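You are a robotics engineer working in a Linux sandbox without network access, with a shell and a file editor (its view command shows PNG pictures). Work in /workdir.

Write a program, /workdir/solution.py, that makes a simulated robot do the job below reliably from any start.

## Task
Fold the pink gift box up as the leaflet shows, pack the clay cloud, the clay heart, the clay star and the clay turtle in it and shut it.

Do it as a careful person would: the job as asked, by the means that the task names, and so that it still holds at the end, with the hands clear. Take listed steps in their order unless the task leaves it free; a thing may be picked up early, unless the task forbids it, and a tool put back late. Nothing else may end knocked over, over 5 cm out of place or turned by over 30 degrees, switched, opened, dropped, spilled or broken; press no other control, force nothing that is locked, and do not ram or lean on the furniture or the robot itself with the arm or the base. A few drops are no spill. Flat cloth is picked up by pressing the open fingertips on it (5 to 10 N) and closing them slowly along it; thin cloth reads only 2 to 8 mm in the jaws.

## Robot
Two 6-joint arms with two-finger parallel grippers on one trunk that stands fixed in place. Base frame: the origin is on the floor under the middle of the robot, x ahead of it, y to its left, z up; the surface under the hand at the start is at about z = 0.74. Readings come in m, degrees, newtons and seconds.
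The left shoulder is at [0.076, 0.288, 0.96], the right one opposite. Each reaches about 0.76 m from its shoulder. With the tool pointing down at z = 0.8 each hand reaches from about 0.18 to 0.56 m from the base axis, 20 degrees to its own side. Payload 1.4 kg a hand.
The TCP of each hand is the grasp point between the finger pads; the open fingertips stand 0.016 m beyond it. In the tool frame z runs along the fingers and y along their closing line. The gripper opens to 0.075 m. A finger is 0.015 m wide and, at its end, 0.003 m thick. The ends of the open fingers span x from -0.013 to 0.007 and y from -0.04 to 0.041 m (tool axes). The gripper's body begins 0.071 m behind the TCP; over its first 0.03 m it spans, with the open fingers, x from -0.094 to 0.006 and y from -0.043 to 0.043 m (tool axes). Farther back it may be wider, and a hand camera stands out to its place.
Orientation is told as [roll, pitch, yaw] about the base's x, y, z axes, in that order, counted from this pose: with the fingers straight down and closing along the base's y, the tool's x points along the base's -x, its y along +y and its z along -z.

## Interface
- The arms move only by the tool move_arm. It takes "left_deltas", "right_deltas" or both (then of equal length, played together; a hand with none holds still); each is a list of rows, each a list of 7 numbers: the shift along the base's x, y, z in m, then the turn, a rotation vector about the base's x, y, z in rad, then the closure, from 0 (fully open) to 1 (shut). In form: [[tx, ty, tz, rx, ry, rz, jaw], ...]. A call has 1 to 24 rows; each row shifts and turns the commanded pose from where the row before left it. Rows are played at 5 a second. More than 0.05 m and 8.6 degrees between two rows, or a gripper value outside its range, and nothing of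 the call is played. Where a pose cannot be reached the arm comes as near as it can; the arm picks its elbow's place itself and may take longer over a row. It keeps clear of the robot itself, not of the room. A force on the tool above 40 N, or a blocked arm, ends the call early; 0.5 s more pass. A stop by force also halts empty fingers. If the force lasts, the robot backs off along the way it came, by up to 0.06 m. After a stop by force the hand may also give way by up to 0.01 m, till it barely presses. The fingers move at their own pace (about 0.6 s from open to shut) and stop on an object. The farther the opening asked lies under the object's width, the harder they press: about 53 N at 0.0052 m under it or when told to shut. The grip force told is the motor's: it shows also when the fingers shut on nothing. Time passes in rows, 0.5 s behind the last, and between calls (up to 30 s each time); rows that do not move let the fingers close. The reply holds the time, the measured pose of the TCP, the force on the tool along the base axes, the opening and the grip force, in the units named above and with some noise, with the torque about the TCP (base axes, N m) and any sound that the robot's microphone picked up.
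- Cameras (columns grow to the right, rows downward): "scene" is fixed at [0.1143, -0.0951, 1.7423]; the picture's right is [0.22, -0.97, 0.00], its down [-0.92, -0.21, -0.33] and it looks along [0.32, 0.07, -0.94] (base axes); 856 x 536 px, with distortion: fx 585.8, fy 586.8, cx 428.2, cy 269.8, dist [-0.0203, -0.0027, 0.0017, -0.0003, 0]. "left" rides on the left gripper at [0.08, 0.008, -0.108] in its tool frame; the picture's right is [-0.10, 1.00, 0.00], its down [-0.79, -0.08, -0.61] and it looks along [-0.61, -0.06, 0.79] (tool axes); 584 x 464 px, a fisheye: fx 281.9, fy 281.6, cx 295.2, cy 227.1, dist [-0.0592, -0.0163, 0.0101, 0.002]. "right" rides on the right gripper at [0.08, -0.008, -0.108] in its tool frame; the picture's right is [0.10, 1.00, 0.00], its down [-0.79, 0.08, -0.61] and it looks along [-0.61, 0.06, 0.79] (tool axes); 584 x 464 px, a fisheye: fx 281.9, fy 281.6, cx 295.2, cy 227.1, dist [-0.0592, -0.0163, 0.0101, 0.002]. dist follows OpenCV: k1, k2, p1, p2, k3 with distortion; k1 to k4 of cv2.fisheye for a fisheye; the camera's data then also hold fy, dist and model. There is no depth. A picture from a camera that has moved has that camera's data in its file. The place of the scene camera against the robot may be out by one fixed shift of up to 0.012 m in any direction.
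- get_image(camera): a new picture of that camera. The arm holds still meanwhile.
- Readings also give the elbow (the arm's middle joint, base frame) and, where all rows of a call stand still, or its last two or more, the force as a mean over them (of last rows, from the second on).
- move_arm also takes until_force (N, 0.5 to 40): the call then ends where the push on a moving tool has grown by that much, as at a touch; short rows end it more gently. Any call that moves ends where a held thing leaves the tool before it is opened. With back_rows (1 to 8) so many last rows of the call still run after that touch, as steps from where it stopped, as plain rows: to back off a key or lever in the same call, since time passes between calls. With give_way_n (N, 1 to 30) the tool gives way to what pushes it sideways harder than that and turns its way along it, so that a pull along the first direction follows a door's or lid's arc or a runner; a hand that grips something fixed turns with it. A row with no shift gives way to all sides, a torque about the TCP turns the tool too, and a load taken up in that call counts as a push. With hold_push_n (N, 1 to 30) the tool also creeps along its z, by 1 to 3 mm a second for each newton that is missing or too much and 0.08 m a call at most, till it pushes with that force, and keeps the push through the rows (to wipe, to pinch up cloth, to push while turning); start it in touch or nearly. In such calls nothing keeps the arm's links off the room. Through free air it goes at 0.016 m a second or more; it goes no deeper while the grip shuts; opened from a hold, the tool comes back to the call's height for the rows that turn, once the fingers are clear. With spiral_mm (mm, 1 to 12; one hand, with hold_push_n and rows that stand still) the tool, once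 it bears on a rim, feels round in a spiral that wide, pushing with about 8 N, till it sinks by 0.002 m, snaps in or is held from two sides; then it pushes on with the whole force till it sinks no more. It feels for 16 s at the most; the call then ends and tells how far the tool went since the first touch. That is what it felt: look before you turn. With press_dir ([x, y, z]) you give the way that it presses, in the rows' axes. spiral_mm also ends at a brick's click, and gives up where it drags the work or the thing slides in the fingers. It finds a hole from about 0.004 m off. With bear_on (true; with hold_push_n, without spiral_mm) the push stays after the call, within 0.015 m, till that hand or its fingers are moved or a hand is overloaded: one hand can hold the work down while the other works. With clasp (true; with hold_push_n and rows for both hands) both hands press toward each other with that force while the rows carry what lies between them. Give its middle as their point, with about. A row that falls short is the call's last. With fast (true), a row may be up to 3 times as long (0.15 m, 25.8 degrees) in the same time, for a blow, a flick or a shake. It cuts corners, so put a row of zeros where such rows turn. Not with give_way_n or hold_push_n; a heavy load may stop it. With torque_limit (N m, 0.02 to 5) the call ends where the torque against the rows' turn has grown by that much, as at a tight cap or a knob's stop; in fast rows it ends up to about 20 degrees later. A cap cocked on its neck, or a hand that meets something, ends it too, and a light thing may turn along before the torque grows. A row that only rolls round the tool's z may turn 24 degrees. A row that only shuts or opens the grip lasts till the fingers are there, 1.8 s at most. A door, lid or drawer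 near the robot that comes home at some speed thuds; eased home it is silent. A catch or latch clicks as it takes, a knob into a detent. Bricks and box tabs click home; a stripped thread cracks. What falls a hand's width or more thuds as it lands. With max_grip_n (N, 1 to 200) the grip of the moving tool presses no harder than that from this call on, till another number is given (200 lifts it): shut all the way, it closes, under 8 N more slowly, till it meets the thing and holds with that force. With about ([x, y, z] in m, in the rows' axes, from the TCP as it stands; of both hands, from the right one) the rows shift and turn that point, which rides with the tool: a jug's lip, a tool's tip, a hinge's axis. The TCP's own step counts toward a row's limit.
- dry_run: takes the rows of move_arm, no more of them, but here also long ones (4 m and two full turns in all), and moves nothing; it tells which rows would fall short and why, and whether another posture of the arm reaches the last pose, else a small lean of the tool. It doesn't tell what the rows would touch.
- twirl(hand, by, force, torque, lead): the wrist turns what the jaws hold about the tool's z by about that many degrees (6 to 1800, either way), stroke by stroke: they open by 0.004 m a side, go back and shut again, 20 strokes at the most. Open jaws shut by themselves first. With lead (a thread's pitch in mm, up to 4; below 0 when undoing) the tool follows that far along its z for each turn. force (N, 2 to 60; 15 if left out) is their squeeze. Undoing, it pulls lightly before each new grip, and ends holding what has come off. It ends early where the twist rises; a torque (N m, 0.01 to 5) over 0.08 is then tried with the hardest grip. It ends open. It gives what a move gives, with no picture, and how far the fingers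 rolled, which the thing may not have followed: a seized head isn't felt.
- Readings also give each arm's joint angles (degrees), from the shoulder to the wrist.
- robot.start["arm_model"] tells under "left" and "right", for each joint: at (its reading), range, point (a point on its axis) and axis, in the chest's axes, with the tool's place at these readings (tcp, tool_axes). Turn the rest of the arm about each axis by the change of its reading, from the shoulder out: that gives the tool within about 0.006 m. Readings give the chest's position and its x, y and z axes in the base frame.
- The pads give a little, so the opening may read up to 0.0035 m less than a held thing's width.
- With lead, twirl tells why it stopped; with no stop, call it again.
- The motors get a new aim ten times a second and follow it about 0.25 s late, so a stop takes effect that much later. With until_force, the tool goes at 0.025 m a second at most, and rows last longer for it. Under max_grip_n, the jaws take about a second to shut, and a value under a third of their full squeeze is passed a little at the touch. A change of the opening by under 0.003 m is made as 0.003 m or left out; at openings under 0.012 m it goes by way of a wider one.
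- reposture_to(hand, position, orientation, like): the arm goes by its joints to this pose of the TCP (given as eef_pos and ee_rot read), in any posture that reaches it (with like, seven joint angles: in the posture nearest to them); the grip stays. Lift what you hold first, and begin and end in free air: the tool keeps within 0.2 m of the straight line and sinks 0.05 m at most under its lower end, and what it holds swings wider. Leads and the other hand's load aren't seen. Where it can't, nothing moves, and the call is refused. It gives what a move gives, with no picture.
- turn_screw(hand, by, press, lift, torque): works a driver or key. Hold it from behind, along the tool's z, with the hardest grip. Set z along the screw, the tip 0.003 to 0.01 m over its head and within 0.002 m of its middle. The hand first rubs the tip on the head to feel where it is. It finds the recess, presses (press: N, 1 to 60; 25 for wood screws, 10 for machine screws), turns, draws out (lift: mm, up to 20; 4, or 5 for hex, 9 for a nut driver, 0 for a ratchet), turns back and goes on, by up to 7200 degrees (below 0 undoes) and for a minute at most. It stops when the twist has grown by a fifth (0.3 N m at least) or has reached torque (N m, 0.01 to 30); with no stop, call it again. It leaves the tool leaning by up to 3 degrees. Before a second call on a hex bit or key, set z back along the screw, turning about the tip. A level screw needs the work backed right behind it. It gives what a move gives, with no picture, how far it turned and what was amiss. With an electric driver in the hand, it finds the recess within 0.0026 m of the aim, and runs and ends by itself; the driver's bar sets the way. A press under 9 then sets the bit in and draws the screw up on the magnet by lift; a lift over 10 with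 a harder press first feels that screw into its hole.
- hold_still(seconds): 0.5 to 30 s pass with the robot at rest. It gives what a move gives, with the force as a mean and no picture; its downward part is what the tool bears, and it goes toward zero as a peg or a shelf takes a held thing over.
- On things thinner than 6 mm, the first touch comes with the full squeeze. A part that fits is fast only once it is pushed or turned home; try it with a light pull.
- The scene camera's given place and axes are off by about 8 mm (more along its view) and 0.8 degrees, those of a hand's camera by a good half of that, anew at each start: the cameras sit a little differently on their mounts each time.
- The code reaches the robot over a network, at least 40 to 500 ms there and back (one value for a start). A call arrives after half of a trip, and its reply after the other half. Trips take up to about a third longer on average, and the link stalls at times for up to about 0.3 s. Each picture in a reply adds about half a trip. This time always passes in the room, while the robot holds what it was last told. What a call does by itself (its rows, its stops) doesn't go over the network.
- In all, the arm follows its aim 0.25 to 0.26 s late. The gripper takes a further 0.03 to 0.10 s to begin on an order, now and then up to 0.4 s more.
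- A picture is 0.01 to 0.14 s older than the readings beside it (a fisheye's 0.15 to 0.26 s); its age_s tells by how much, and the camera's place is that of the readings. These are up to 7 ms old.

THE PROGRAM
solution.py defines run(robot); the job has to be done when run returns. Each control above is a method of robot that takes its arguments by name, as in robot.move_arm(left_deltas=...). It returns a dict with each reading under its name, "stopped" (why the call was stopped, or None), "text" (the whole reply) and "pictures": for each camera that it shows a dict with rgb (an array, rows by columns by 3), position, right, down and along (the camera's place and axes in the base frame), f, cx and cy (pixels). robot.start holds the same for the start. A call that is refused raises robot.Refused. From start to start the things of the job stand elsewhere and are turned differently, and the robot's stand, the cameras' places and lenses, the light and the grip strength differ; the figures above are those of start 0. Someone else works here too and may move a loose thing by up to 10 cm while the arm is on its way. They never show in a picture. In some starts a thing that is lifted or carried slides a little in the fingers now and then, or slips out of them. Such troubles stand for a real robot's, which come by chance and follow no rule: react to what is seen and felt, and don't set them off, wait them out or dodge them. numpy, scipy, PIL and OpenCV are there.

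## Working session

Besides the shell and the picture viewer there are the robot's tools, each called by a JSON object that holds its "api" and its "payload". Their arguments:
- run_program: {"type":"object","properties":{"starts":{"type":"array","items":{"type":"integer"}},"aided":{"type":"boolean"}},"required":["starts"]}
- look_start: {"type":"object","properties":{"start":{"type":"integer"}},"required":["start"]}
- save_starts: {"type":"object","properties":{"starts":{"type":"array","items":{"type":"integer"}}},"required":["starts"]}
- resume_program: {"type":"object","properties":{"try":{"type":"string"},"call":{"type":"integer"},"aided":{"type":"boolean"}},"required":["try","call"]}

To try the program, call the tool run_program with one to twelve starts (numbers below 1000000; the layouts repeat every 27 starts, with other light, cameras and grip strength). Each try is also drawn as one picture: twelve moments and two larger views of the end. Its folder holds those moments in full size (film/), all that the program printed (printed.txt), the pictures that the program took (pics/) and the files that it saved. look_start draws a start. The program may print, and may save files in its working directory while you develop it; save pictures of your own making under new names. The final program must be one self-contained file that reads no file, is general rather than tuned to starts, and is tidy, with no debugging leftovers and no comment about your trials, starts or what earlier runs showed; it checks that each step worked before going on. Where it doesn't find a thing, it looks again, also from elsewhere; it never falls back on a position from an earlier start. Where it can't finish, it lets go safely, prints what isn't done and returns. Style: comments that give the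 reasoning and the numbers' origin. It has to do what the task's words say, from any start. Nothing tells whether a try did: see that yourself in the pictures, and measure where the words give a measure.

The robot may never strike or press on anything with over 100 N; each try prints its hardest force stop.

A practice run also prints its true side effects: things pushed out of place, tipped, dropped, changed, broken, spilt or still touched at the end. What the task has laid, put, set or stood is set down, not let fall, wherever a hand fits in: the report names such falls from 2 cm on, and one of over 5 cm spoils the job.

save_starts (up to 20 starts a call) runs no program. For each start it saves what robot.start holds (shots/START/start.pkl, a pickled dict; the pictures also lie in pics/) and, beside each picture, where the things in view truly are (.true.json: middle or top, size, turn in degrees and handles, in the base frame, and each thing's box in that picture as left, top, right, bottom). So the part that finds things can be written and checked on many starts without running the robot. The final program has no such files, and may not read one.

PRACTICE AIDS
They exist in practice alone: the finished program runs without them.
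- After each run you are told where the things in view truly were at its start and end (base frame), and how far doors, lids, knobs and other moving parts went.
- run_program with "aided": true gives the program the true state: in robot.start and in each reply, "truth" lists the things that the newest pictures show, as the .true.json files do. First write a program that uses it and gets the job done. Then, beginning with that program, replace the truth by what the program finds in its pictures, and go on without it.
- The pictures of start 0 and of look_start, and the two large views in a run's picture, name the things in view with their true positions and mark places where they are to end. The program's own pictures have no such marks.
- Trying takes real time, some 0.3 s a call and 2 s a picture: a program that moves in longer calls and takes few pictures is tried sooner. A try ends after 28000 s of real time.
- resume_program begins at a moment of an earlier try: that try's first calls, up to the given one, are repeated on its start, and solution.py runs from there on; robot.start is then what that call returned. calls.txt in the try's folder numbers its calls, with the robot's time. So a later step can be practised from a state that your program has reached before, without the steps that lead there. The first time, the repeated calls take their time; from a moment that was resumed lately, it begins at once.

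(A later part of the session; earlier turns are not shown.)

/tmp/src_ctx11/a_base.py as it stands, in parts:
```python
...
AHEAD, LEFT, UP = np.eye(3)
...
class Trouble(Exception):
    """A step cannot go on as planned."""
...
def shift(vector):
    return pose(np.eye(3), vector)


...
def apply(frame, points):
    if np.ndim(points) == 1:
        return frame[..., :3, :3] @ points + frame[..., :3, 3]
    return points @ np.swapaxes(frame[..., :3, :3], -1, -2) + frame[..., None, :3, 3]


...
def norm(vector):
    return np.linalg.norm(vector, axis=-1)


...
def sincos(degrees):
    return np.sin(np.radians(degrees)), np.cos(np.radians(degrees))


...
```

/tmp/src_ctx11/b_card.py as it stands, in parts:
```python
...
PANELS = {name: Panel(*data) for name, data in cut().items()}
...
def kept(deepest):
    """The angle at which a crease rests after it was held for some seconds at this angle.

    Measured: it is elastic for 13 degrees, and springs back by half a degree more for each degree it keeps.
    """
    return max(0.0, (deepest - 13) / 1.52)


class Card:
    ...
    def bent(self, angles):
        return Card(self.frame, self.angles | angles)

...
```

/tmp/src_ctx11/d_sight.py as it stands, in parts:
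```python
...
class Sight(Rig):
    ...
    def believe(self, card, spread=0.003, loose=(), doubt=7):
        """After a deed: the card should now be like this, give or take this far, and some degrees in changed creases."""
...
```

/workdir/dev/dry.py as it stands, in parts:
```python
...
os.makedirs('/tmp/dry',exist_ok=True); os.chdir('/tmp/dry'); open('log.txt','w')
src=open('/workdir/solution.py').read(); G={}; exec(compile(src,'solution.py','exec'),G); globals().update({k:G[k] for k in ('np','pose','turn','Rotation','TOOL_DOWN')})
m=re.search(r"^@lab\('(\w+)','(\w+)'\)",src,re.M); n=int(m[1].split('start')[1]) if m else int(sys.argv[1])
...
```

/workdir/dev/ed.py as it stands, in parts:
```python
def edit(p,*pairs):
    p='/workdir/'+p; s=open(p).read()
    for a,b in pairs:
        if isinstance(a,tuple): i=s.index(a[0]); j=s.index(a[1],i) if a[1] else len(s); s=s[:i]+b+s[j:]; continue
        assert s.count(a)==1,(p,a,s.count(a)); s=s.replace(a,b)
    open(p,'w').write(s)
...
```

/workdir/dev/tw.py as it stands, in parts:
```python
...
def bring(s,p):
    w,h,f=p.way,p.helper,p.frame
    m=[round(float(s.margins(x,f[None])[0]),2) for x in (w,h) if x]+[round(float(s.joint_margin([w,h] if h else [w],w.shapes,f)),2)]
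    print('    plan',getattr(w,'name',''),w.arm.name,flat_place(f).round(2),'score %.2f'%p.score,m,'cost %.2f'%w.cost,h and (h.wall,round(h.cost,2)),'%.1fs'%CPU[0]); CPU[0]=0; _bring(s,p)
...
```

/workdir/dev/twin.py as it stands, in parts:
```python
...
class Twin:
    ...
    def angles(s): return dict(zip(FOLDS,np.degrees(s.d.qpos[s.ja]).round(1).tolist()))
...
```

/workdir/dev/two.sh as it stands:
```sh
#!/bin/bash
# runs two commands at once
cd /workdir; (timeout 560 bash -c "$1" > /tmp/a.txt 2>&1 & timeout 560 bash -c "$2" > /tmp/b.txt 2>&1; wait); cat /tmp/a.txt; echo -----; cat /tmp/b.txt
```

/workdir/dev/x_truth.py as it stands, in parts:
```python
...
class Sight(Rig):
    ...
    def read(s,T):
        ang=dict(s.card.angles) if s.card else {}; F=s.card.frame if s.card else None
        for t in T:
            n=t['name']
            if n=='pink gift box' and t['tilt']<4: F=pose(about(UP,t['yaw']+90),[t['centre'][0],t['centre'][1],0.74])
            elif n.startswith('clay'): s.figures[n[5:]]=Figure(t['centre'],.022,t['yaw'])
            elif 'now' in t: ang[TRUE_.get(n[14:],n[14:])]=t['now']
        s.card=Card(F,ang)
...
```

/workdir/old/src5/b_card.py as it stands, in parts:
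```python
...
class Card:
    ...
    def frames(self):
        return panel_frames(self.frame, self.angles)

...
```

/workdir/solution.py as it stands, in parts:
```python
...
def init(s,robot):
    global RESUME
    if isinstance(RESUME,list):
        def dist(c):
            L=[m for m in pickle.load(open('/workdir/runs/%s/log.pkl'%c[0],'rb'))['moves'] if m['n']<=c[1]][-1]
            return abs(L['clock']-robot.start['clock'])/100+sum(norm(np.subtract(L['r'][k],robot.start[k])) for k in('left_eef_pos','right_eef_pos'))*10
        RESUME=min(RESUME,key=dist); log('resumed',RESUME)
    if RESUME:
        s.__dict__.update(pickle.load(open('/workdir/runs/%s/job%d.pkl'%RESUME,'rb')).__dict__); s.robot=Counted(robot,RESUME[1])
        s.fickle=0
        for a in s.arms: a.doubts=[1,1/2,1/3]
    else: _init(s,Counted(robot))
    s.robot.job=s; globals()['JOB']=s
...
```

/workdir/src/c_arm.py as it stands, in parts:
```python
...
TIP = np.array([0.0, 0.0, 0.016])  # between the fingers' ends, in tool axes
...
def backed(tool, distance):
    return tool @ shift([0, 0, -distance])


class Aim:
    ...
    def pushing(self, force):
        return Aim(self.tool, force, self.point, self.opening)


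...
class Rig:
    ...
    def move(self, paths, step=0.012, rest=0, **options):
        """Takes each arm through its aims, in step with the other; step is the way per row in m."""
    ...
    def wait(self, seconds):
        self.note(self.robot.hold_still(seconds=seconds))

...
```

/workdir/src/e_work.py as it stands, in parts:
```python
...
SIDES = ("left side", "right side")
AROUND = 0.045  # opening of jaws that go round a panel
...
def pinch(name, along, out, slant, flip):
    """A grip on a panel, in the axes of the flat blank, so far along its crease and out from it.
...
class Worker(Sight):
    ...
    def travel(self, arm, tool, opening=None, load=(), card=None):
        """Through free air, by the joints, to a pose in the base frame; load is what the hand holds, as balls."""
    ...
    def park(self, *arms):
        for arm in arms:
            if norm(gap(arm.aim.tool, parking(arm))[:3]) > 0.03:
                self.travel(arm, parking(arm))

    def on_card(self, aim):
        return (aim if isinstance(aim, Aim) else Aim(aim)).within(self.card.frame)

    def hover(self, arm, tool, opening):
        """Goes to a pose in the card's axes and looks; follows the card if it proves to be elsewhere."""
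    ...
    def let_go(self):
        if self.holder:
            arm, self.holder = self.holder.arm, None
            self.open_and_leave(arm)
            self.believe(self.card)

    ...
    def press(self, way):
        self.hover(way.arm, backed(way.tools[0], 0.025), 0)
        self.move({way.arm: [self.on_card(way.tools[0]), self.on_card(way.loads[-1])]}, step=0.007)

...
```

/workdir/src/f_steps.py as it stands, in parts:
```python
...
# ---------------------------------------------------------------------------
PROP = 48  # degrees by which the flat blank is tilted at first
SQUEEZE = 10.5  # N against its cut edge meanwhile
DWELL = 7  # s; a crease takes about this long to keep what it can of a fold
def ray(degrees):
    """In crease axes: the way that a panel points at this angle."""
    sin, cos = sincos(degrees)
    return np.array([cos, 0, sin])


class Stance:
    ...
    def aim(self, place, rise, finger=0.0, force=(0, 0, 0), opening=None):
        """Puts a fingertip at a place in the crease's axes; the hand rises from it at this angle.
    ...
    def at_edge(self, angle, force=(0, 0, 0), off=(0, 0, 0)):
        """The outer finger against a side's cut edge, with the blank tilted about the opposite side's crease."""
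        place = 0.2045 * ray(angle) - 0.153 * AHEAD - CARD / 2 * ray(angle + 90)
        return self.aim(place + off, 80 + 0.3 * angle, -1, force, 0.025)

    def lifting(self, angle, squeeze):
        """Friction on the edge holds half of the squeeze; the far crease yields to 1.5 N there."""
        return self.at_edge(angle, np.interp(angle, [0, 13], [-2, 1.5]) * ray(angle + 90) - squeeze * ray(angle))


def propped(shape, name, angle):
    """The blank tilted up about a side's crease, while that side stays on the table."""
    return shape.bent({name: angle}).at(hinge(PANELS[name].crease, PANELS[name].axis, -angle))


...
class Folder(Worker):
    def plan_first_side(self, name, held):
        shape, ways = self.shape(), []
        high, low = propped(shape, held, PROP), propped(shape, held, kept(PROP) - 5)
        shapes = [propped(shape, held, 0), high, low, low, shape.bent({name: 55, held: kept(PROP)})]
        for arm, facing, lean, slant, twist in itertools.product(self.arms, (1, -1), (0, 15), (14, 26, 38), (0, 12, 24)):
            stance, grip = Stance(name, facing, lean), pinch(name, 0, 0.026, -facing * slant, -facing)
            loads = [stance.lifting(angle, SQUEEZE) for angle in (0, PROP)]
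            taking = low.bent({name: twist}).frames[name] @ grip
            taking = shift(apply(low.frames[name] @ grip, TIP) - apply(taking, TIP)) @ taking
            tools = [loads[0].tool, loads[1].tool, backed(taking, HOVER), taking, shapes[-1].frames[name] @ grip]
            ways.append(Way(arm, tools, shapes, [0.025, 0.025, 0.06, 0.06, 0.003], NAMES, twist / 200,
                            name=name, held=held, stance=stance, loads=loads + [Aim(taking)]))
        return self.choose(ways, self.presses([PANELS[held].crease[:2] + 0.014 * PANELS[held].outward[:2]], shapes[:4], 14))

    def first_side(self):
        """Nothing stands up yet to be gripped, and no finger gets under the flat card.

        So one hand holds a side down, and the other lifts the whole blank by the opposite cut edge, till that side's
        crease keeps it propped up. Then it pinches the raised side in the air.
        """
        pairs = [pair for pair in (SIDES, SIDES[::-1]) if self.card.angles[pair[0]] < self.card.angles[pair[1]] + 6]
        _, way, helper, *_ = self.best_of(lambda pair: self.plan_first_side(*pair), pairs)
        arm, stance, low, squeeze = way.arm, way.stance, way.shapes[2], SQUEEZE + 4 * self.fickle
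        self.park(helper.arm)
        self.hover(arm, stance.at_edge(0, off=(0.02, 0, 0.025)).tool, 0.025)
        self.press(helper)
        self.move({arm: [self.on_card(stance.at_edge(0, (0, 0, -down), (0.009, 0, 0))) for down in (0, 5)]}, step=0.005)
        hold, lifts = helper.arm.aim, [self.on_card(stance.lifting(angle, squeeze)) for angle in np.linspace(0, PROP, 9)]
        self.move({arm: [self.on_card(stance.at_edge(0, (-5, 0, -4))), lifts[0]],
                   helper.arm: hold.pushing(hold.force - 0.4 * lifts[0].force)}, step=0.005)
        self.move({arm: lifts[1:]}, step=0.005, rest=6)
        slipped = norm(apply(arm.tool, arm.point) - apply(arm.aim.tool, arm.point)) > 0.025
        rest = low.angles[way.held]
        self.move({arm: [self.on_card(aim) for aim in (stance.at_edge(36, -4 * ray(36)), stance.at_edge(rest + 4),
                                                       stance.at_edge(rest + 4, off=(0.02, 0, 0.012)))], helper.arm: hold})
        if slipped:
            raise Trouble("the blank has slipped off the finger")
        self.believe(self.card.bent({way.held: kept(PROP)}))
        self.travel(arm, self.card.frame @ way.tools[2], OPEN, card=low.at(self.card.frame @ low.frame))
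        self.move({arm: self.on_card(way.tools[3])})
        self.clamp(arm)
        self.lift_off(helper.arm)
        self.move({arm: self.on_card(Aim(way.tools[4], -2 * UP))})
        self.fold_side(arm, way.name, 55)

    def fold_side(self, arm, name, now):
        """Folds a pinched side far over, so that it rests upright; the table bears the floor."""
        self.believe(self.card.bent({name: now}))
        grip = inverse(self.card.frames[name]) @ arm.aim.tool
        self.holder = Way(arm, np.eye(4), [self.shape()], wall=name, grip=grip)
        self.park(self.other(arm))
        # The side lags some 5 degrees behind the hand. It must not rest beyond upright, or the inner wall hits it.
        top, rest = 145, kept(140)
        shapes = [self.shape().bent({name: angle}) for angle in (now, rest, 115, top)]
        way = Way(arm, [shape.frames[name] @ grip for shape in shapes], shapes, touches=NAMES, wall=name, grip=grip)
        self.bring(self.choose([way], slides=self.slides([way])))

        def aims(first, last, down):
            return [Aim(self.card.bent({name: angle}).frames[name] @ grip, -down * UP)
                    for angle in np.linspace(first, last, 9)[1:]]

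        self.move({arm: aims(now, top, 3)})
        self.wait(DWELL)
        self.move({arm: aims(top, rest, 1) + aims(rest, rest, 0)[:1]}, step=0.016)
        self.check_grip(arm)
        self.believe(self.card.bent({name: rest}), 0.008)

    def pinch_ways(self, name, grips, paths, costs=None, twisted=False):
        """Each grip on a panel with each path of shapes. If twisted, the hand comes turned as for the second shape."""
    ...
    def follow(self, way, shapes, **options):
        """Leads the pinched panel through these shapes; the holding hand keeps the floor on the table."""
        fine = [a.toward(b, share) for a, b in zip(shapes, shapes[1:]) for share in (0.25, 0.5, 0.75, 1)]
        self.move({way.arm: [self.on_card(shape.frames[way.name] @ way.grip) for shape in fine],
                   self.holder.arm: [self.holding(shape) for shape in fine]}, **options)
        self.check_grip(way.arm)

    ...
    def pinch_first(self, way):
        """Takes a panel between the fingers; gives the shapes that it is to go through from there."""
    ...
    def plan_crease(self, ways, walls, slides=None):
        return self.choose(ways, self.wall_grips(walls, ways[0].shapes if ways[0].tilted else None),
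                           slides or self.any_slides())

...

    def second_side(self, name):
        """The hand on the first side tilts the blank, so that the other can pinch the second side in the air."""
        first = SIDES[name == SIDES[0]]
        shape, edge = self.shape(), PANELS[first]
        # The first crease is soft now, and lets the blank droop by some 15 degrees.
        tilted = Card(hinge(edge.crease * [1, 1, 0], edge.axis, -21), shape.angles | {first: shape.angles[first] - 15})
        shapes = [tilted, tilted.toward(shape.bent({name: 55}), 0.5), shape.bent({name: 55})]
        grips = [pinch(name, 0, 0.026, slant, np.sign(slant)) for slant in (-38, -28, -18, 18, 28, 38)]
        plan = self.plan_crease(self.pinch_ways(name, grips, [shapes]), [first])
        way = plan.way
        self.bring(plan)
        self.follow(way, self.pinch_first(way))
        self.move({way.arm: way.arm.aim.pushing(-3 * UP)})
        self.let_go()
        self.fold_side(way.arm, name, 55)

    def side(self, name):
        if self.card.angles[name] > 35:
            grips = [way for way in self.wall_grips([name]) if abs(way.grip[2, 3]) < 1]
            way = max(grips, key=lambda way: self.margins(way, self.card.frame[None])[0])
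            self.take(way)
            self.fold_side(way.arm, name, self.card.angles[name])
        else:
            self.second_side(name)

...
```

```bash
cd /workdir; cat dev/ed.py; cat dev/kin.sh; cat dev/build.sh; cat > /tmp/e1.py <<'EOF'
exec(open('/workdir/dev/ed.py').read())
edit(F,("PROP = 48 ","PROP = 58 "),
("""        high, low = propped(shape, held, PROP), propped(shape, held, kept(PROP) - 5)
""","""        # The crease lags 5 degrees behind the finger, and the blank's weight takes 9 of those that it keeps.
        high, low = propped(shape, held, PROP), propped(shape, held, kept(PROP - 5) - 9)
"""),
("np.interp(angle, [0, 13], [-2, 1.5])","np.interp(angle, [0, 13], [-3, 1.5])"),
(("        arm, stance, low, squeeze = way.arm","        self.travel(arm, self.card.frame @ way.tools[2]"),
'''        arm, stance, low = way.arm, way.stance, way.shapes[2]
        self.park(helper.arm)
        self.hover(arm, stance.at_edge(0, off=(0.02, 0, 0.025)).tool, 0.025)
        self.press(helper)
        # If the finger slips, the edge has mostly kept a little height, and the next lift gets under it.
        if not any(self.prop_up(way, helper.arm) for _ in range(3)):
            raise Trouble("the blank slips off the finger")
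        self.believe(self.card.bent({way.held: kept(PROP - 5)}))
'''),
('''    def fold_side(self''','''    def prop_up(self, way, helper):
        """One lift by the cut edge; tells whether the finger has kept it to the top."""
        def edge(*where, **more):
            return self.on_card(way.stance.at_edge(*where, **more))

        arm, hold, rest = way.arm, helper.aim, way.shapes[2].angles[way.held]
        lifts = [self.on_card(way.stance.lifting(angle, SQUEEZE)) for angle in np.linspace(0, PROP, 9)]
        self.move({arm: edge(0, off=(0.016, 0, 0.015))})
        # The fingertip has to meet the edge at its very foot, so it stays pressed on the table till it is there.
        self.move({arm: [edge(0, (0, 0, -down), (0.008, 0, 0)) for down in (0, 6)]}, step=0.005)
        self.move({arm: edge(0, (-SQUEEZE, 0, -6)), helper: hold.pushing(hold.force - 0.3 * lifts[0].force * [1, 1, 0])},
                  step=0.004, rest=1)
        for part, angle in ((lifts[:4], 3 / 8 * PROP), (lifts[4:], PROP)):
            self.move({arm: part}, step=0.006)
            if norm(apply(arm.tool, arm.point) - apply(arm.aim.tool, arm.point)) > 0.03:
                self.move({arm: [edge(angle, off=(0, 0, 0.015)), edge(angle, off=(0.03, 0, 0.015))], helper: hold})
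                return False
        self.wait(DWELL)
        self.move({arm: [edge(PROP - 14, -4 * ray(PROP - 14)), edge(rest + 8), edge(rest + 8, off=(0.02, 0, 0.012))],
                   helper: hold})
        return True

    def fold_side(self'''))
EOF
python /tmp/e1.py; sed -n 1,5p /dev/null; time dev/kin.sh "0 5 9 14 19 22 26" stop=ears 2>&1 | tail -40
```

```text
def edit(p,*pairs):
    p='/workdir/'+p; s=open(p).read()
    for a,b in pairs:
        if isinstance(a,tuple): i=s.index(a[0]); j=s.index(a[1],i) if a[1] else len(s); s=s[:i]+b+s[j:]; continue
        assert s.count(a)==1,(p,a,s.count(a)); s=s.replace(a,b)
    open(p,'w').write(s)
A,B,C,D,E,F,G=['src/%s.py'%n for n in ('a_base','b_card','c_arm','d_sight','e_work','f_steps','g_job')]
#!/bin/sh
cd /workdir; S="$1"; shift; for n in $S; do echo $n; done | xargs -P 2 -I{} sh -c "timeout 400 python3 dev/kin.py {} $* 2>&1 | tail -12" | sort -n
#!/bin/sh
# build.sh [python line with dev settings]   |   build.sh final
cd /workdir; cat src/[a-g]_*.py > solution.py
[ "$1" = final ] || { echo "$1" >> solution.py; cat dev/x_log.py >> solution.py; }
python3 -m py_compile solution.py
0 ok 4s robot 310s puclas puheas putuas putuas pustas pustas rafisi:0.92 ralesi:0.45
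5 ok 5s robot 276s puheas putuas putuas pustas pustas rafisi:1.00 rarisi:0.47
9 ok 4s robot 300s puclas puheas pustas pustas putuas putuas rafisi:0.93 ralesi:0.48
14 ok 4s robot 278s puheas puclas putuas pustas pustas rafisi:1.00 rarisi:0.47
19 ok 3s robot 206s puclas putuas pustas rafisi:0.92 rarisi:0.48
22 ok 4s robot 280s puclas pustas pustas putuas putuas rafisi:0.84 ralesi:0.46
26 ok 4s robot 324s puheas puclas pustas pustas putuas putuas putuas rafisi:0.66 ralesi:0.43
real	0m18.679s
user	0m31.822s
sys	0m0.704s
```

```bash
cd /workdir; time python dev/u4.py 5 "first side" ears 0.38 -0.05 -15 2>&1 | tail -12; dev/build.sh "GUARD=True; PEEK=True; RESUME=[('039_start0',178),('039_start5',158),('043_start5',214)]; STOP=lambda s,r,name: len(TROUBLES)>=2"; ls runs | tail; grep STEP runs/043_start5/log.txt
```

```text
Traceback (most recent call last):
  File "/workdir/dev/u4.py", line 3, in <module>
    n,first,last=map(int,sys.argv[1:4]); x,y,a=map(float,sys.argv[4:7]); kw=dict(err=.5)|{k:float(v) for k,v in (t.split('=') for t in sys.argv[7:])}
    ^^^^^^^^^^^^
ValueError: invalid literal for int() with base 10: 'first side'
039_start11
039_start14
039_start19
039_start26
039_start5
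040_start5
041_start5
042_start5
043_start5
044_start5
STEP 158 t=0 raising the first side
STEP 191 t=347 raising the first side
STEP 214 t=408 raising the right side
STEP 240 t=453 raising the right side
real	0m0.596s
user	0m0.536s
sys	0m0.046s
```

```bash
cd /workdir; cat dev/u4.py; time timeout 500 python dev/u4.py 5 0 2 0.38 -0.05 -15 2>&1 | tail -12
```

```text
exec(open('/workdir/dev/tw.py').read())
# u4.py layout first last x y dir [key=value...]
n,first,last=map(int,sys.argv[1:4]); x,y,a=map(float,sys.argv[4:7]); kw=dict(err=.5)|{k:float(v) for k,v in (t.split('=') for t in sys.argv[7:])}
if 'seed' in kw: kw['seed']=int(kw['seed'])
verbose=kw.pop('v',0); az=kw.pop('az',90); el=kw.pop('el',10); back=int(kw.pop('n',40)); size=kw.pop('size',.45)
done=[{'left side':85},{'right side':85},{'left back ear':88},{'left front ear':84},{'right front ear':84},{'right back ear':88},{'front':40},{'front':90,'rim':89,'inner':91,'left side':(90,85),'right side':(90,85),'left front ear':(90,84),'right front ear':(90,84)},{'back':42},{'left wing':83},{'right wing':83},{'flap':90}]
ang={}
for d in done[:first]: ang|=d
W=Twin(n,box=place_at(x,y,a),angles=ang,figs=FAR,**kw); W.run(.5); W.start['truth']=W.truth(); J=Folder(W); t0=time.time()
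if verbose:
    _m=W.move_arm
    def mv(**k):
        r=_m(**k); W.calls>=verbose and print('      ',W.calls,state(W),flat_place(W.frame()),'tilt %.0f z %.0f'%(np.degrees(np.arccos(min(1,W.frame()[2,2]))),W.frame()[2,3]*1e3-740),W.contacts(.8)); return r
    W.move_arm=mv
play(W,J,first,last); print('wall',time.time()-t0); W.sheet('pics/w.jpg',calls=range(W.calls-back,W.calls+1),views=((flat_place(W.frame())[2]+az,el),),size=size)
    plan  left [  0.36  -0.05 -35.  ] score 0.92 [1.0, 1.0] cost 0.00 None 1.4s
side1  0-33 t=87 [  0.352  -0.044 -35.067] ls=81 rs=25 
    plan right side right [ 0.38 -0.05 -5.  ] score 0.90 [1.0, 1.0, 1.0] cost 0.00 ('left side', 0) 0.4s
side2 FAILED Trouble('the right hand has no hold of the card') [('side', 256), ('second_side', 244), ('pinch_first', 214), ('clamp', 300), ('check_grip', 305)] ls=79 rs=25 {'left side|left finger1': 47.0, 'left side|left finger-1': 46.7}
side2  33-43 t=102 [ 0.376 -0.02   2.028] ls=79 rs=25 
wall 13.537656784057617
real	0m14.932s
user	0m14.818s
sys	0m0.104s
```

{"api": "resume_program", "payload": {"try": "043_start5", "call": 214, "aided": true}}

```text
start 5: the program ran to its end; ended at 522 s after 69 calls; force stops 0; side effects: none; picture: runs/045_start5/film.png
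truly, at the start (base frame, m): pink gift box middle [0.371, 0.045, 0.741], turned -103.0 degrees; clay cloud middle [0.484, 0.327, 0.749], turned 79.0 degrees; pink gift box inside top [0.373, 0.045, 0.743], turned -103.0 degrees; clay heart middle [0.391, 0.229, 0.749], turned -161.0 degrees; clay star middle [0.471, -0.209, 0.749], turned 44.0 degrees; clay turtle middle [0.549, -0.179, 0.749], turned 47.0 degrees; pink gift box right side middle [0.347, -0.054, 0.741], turned to -0.0 degrees (shut 90.0, open 0.0); pink gift box left side middle [0.394, 0.144, 0.741], turned to -0.0 degrees (shut 90.0, open 0.0); pink gift box left front ear middle [0.29, 0.169, 0.741], turned to -0.0 degrees (shut 90.0, open 0.0); pink gift box right front ear middle [0.243, -0.029, 0.741], turned to -0.0 degrees (shut 90.0, open 0.0); pink gift box right back ear middle [0.451, -0.079, 0.741], turned to 0.0 degrees (shut 90.0, open 0.0); pink gift box front wall middle [0.267, 0.07, 0.741], turned to -0.0 degrees (shut 90.0, open 0.0); pink gift box wall top middle [0.238, 0.076, 0.741], turned to -0.0 degrees (shut 90.0, open 0.0); pink gift box left back ear middle [0.498, 0.12, 0.741], turned to 0.0 degrees (shut 90.0, open 0.0); pink gift box inner wall middle [0.211, 0.083, 0.741], turned to 0.0 degrees (shut 90.0, open 0.0); pink gift box back wall middle [0.475, 0.02, 0.741], turned to -0.0 degrees (shut 90.0, open 0.0)
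truly, at the end (base frame, m): pink gift box middle [0.388, 0.061, 0.742], turned -96.0 degrees; clay cloud middle [0.484, 0.327, 0.749], turned 79.0 degrees; pink gift box inside top [0.39, 0.06, 0.743], turned -96.0 degrees; clay heart middle [0.26, 0.414, 0.749], turned -84.0 degrees; clay star middle [0.417, 0.413, 0.749], turned -78.0 degrees; clay turtle middle [0.342, 0.403, 0.749], turned 30.0 degrees; pink gift box left front ear middle [0.289, 0.151, 0.767], turned to -1.1 degrees (shut 90.0, open 0.0); pink gift box left side middle [0.396, 0.14, 0.767], turned to 82.6 degrees (shut 90.0, open 0.0); pink gift box inner wall middle [0.224, 0.077, 0.742], turned to -0.0 degrees (shut 90.0, open 0.0); pink gift box wall top middle [0.253, 0.074, 0.742], turned to 0.0 degrees (shut 90.0, open 0.0); pink gift box front wall middle [0.282, 0.071, 0.742], turned to 0.4 degrees (shut 90.0, open 0.0); pink gift box right front ear middle [0.271, -0.029, 0.749], turned to 0.2 degrees (shut 90.0, open 0.0); pink gift box right side middle [0.378, -0.04, 0.749], turned to 17.7 degrees (shut 90.0, open 0.0); pink gift box left back ear middle [0.502, 0.13, 0.767], turned to -1.1 degrees (shut 90.0, open 0.0); pink gift box right back ear middle [0.485, -0.05, 0.749], turned to 0.5 degrees (shut 90.0, open 0.0); pink gift box back wall middle [0.495, 0.05, 0.742], turned to 0.5 degrees (shut 90.0, open 0.0)
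truly, parts that move: pink gift box right side turns from 90 (shut) to 0 (open) degrees: -0 at the start, -0 to 44.4 on the way, 17.7 at the end; pink gift box left side turns from 90 (shut) to 0 (open) degrees: -0 at the start, -0 to 142.8 on the way, 82.6 at the end; pink gift box left front ear turns from 90 (shut) to 0 (open) degrees: -0 at the start, -13.8 to -0 on the way, -1.1 at the end; pink gift box right front ear turns from 90 (shut) to 0 (open) degrees: -0 at the start, -0 to 0.2 on the way, 0.2 at the end; pink gift box right back ear turns from 90 (shut) to 0 (open) degrees: 0 at the start, 0 to 0.5 on the way, 0.5 at the end; pink gift box front wall turns from 90 (shut) to 0 (open) degrees: -0 at the start, -0 to 2.7 on the way, 0.4 at the end; pink gift box wall top turns from 90 (shut) to 0 (open) degrees: -0 at the start, -0 to -0 on the way, 0 at the end; pink gift box left back ear turns from 90 (shut) to 0 (open) degrees: 0 at the start, -14 to 0 on the way, -1.1 at the end
Trouble in raising the right side: the right hand has no hold of the card
Trouble in raising the right side: the right hand has no hold of the card
DEV STOP before raising the right side
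```

{"api": "resume_program", "payload": {"try": "039_start5", "call": 158, "aided": true}}

```text
start 5: the program ran to its end; ended at 485 s after 103 calls; force stops 0; side effects: none; picture: runs/046_start5/film.png
truly, at the start (base frame, m): pink gift box middle [0.371, 0.045, 0.741], turned -103.0 degrees; clay cloud middle [0.484, 0.327, 0.749], turned 79.0 degrees; pink gift box inside top [0.373, 0.045, 0.743], turned -103.0 degrees; clay heart middle [0.391, 0.229, 0.749], turned -161.0 degrees; clay star middle [0.471, -0.209, 0.749], turned 44.0 degrees; clay turtle middle [0.549, -0.179, 0.749], turned 47.0 degrees; pink gift box right side middle [0.347, -0.054, 0.741], turned to -0.0 degrees (shut 90.0, open 0.0); pink gift box left side middle [0.394, 0.144, 0.741], turned to -0.0 degrees (shut 90.0, open 0.0); pink gift box left front ear middle [0.29, 0.169, 0.741], turned to -0.0 degrees (shut 90.0, open 0.0); pink gift box right front ear middle [0.243, -0.029, 0.741], turned to -0.0 degrees (shut 90.0, open 0.0); pink gift box right back ear middle [0.451, -0.079, 0.741], turned to 0.0 degrees (shut 90.0, open 0.0); pink gift box front wall middle [0.267, 0.07, 0.741], turned to -0.0 degrees (shut 90.0, open 0.0); pink gift box wall top middle [0.238, 0.076, 0.741], turned to -0.0 degrees (shut 90.0, open 0.0); pink gift box left back ear middle [0.498, 0.12, 0.741], turned to 0.0 degrees (shut 90.0, open 0.0); pink gift box inner wall middle [0.211, 0.083, 0.741], turned to 0.0 degrees (shut 90.0, open 0.0); pink gift box back wall middle [0.475, 0.02, 0.741], turned to -0.0 degrees (shut 90.0, open 0.0)
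truly, at the end (base frame, m): pink gift box middle [0.391, 0.029, 0.741], turned -96.0 degrees; clay cloud middle [0.484, 0.327, 0.749], turned 79.0 degrees; pink gift box inside top [0.393, 0.029, 0.743], turned -96.0 degrees; clay heart middle [0.26, 0.414, 0.749], turned -84.0 degrees; clay star middle [0.417, 0.413, 0.749], turned -78.0 degrees; clay turtle middle [0.342, 0.403, 0.749], turned 30.0 degrees; pink gift box left front ear middle [0.292, 0.12, 0.767], turned to -1.1 degrees (shut 90.0, open 0.0); pink gift box left side middle [0.399, 0.109, 0.767], turned to 82.3 degrees (shut 90.0, open 0.0); pink gift box right front ear middle [0.275, -0.059, 0.752], turned to 0.0 degrees (shut 90.0, open 0.0); pink gift box right side middle [0.382, -0.07, 0.753], turned to 25.4 degrees (shut 90.0, open 0.0); pink gift box inner wall middle [0.228, 0.045, 0.742], turned to -0.0 degrees (shut 90.0, open 0.0); pink gift box wall top middle [0.256, 0.042, 0.742], turned to 0.0 degrees (shut 90.0, open 0.0); pink gift box front wall middle [0.285, 0.04, 0.742], turned to 0.6 degrees (shut 90.0, open 0.0); pink gift box left back ear middle [0.506, 0.099, 0.767], turned to -1.4 degrees (shut 90.0, open 0.0); pink gift box right back ear middle [0.488, -0.08, 0.753], turned to 0.3 degrees (shut 90.0, open 0.0)
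truly, parts that move: pink gift box right side turns from 90 (shut) to 0 (open) degrees: -0 at the start, -0 to 49.2 on the way, 25.4 at the end; pink gift box left side turns from 90 (shut) to 0 (open) degrees: -0 at the start, -0.4 to 142.7 on the way, 82.3 at the end; pink gift box left front ear turns from 90 (shut) to 0 (open) degrees: -0 at the start, -13.5 to 0.1 on the way, -1.1 at the end; pink gift box right front ear turns from 90 (shut) to 0 (open) degrees: -0 at the start, -0 to 0.1 on the way, 0 at the end; pink gift box right back ear turns from 90 (shut) to 0 (open) degrees: 0 at the start, 0 to 0.3 on the way, 0.3 at the end; pink gift box front wall turns from 90 (shut) to 0 (open) degrees: -0 at the start, -0 to 7.7 on the way, 0.6 at the end; pink gift box wall top turns from 90 (shut) to 0 (open) degrees: -0 at the start, -0 to -0 on the way, 0 at the end; pink gift box left back ear turns from 90 (shut) to 0 (open) degrees: 0 at the start, -13.8 to 0.2 on the way, -1.4 at the end
Trouble in raising the right side: the right hand has no hold of the card
Trouble in raising the right side: the right hand has no hold of the card
DEV STOP before raising the right side
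```

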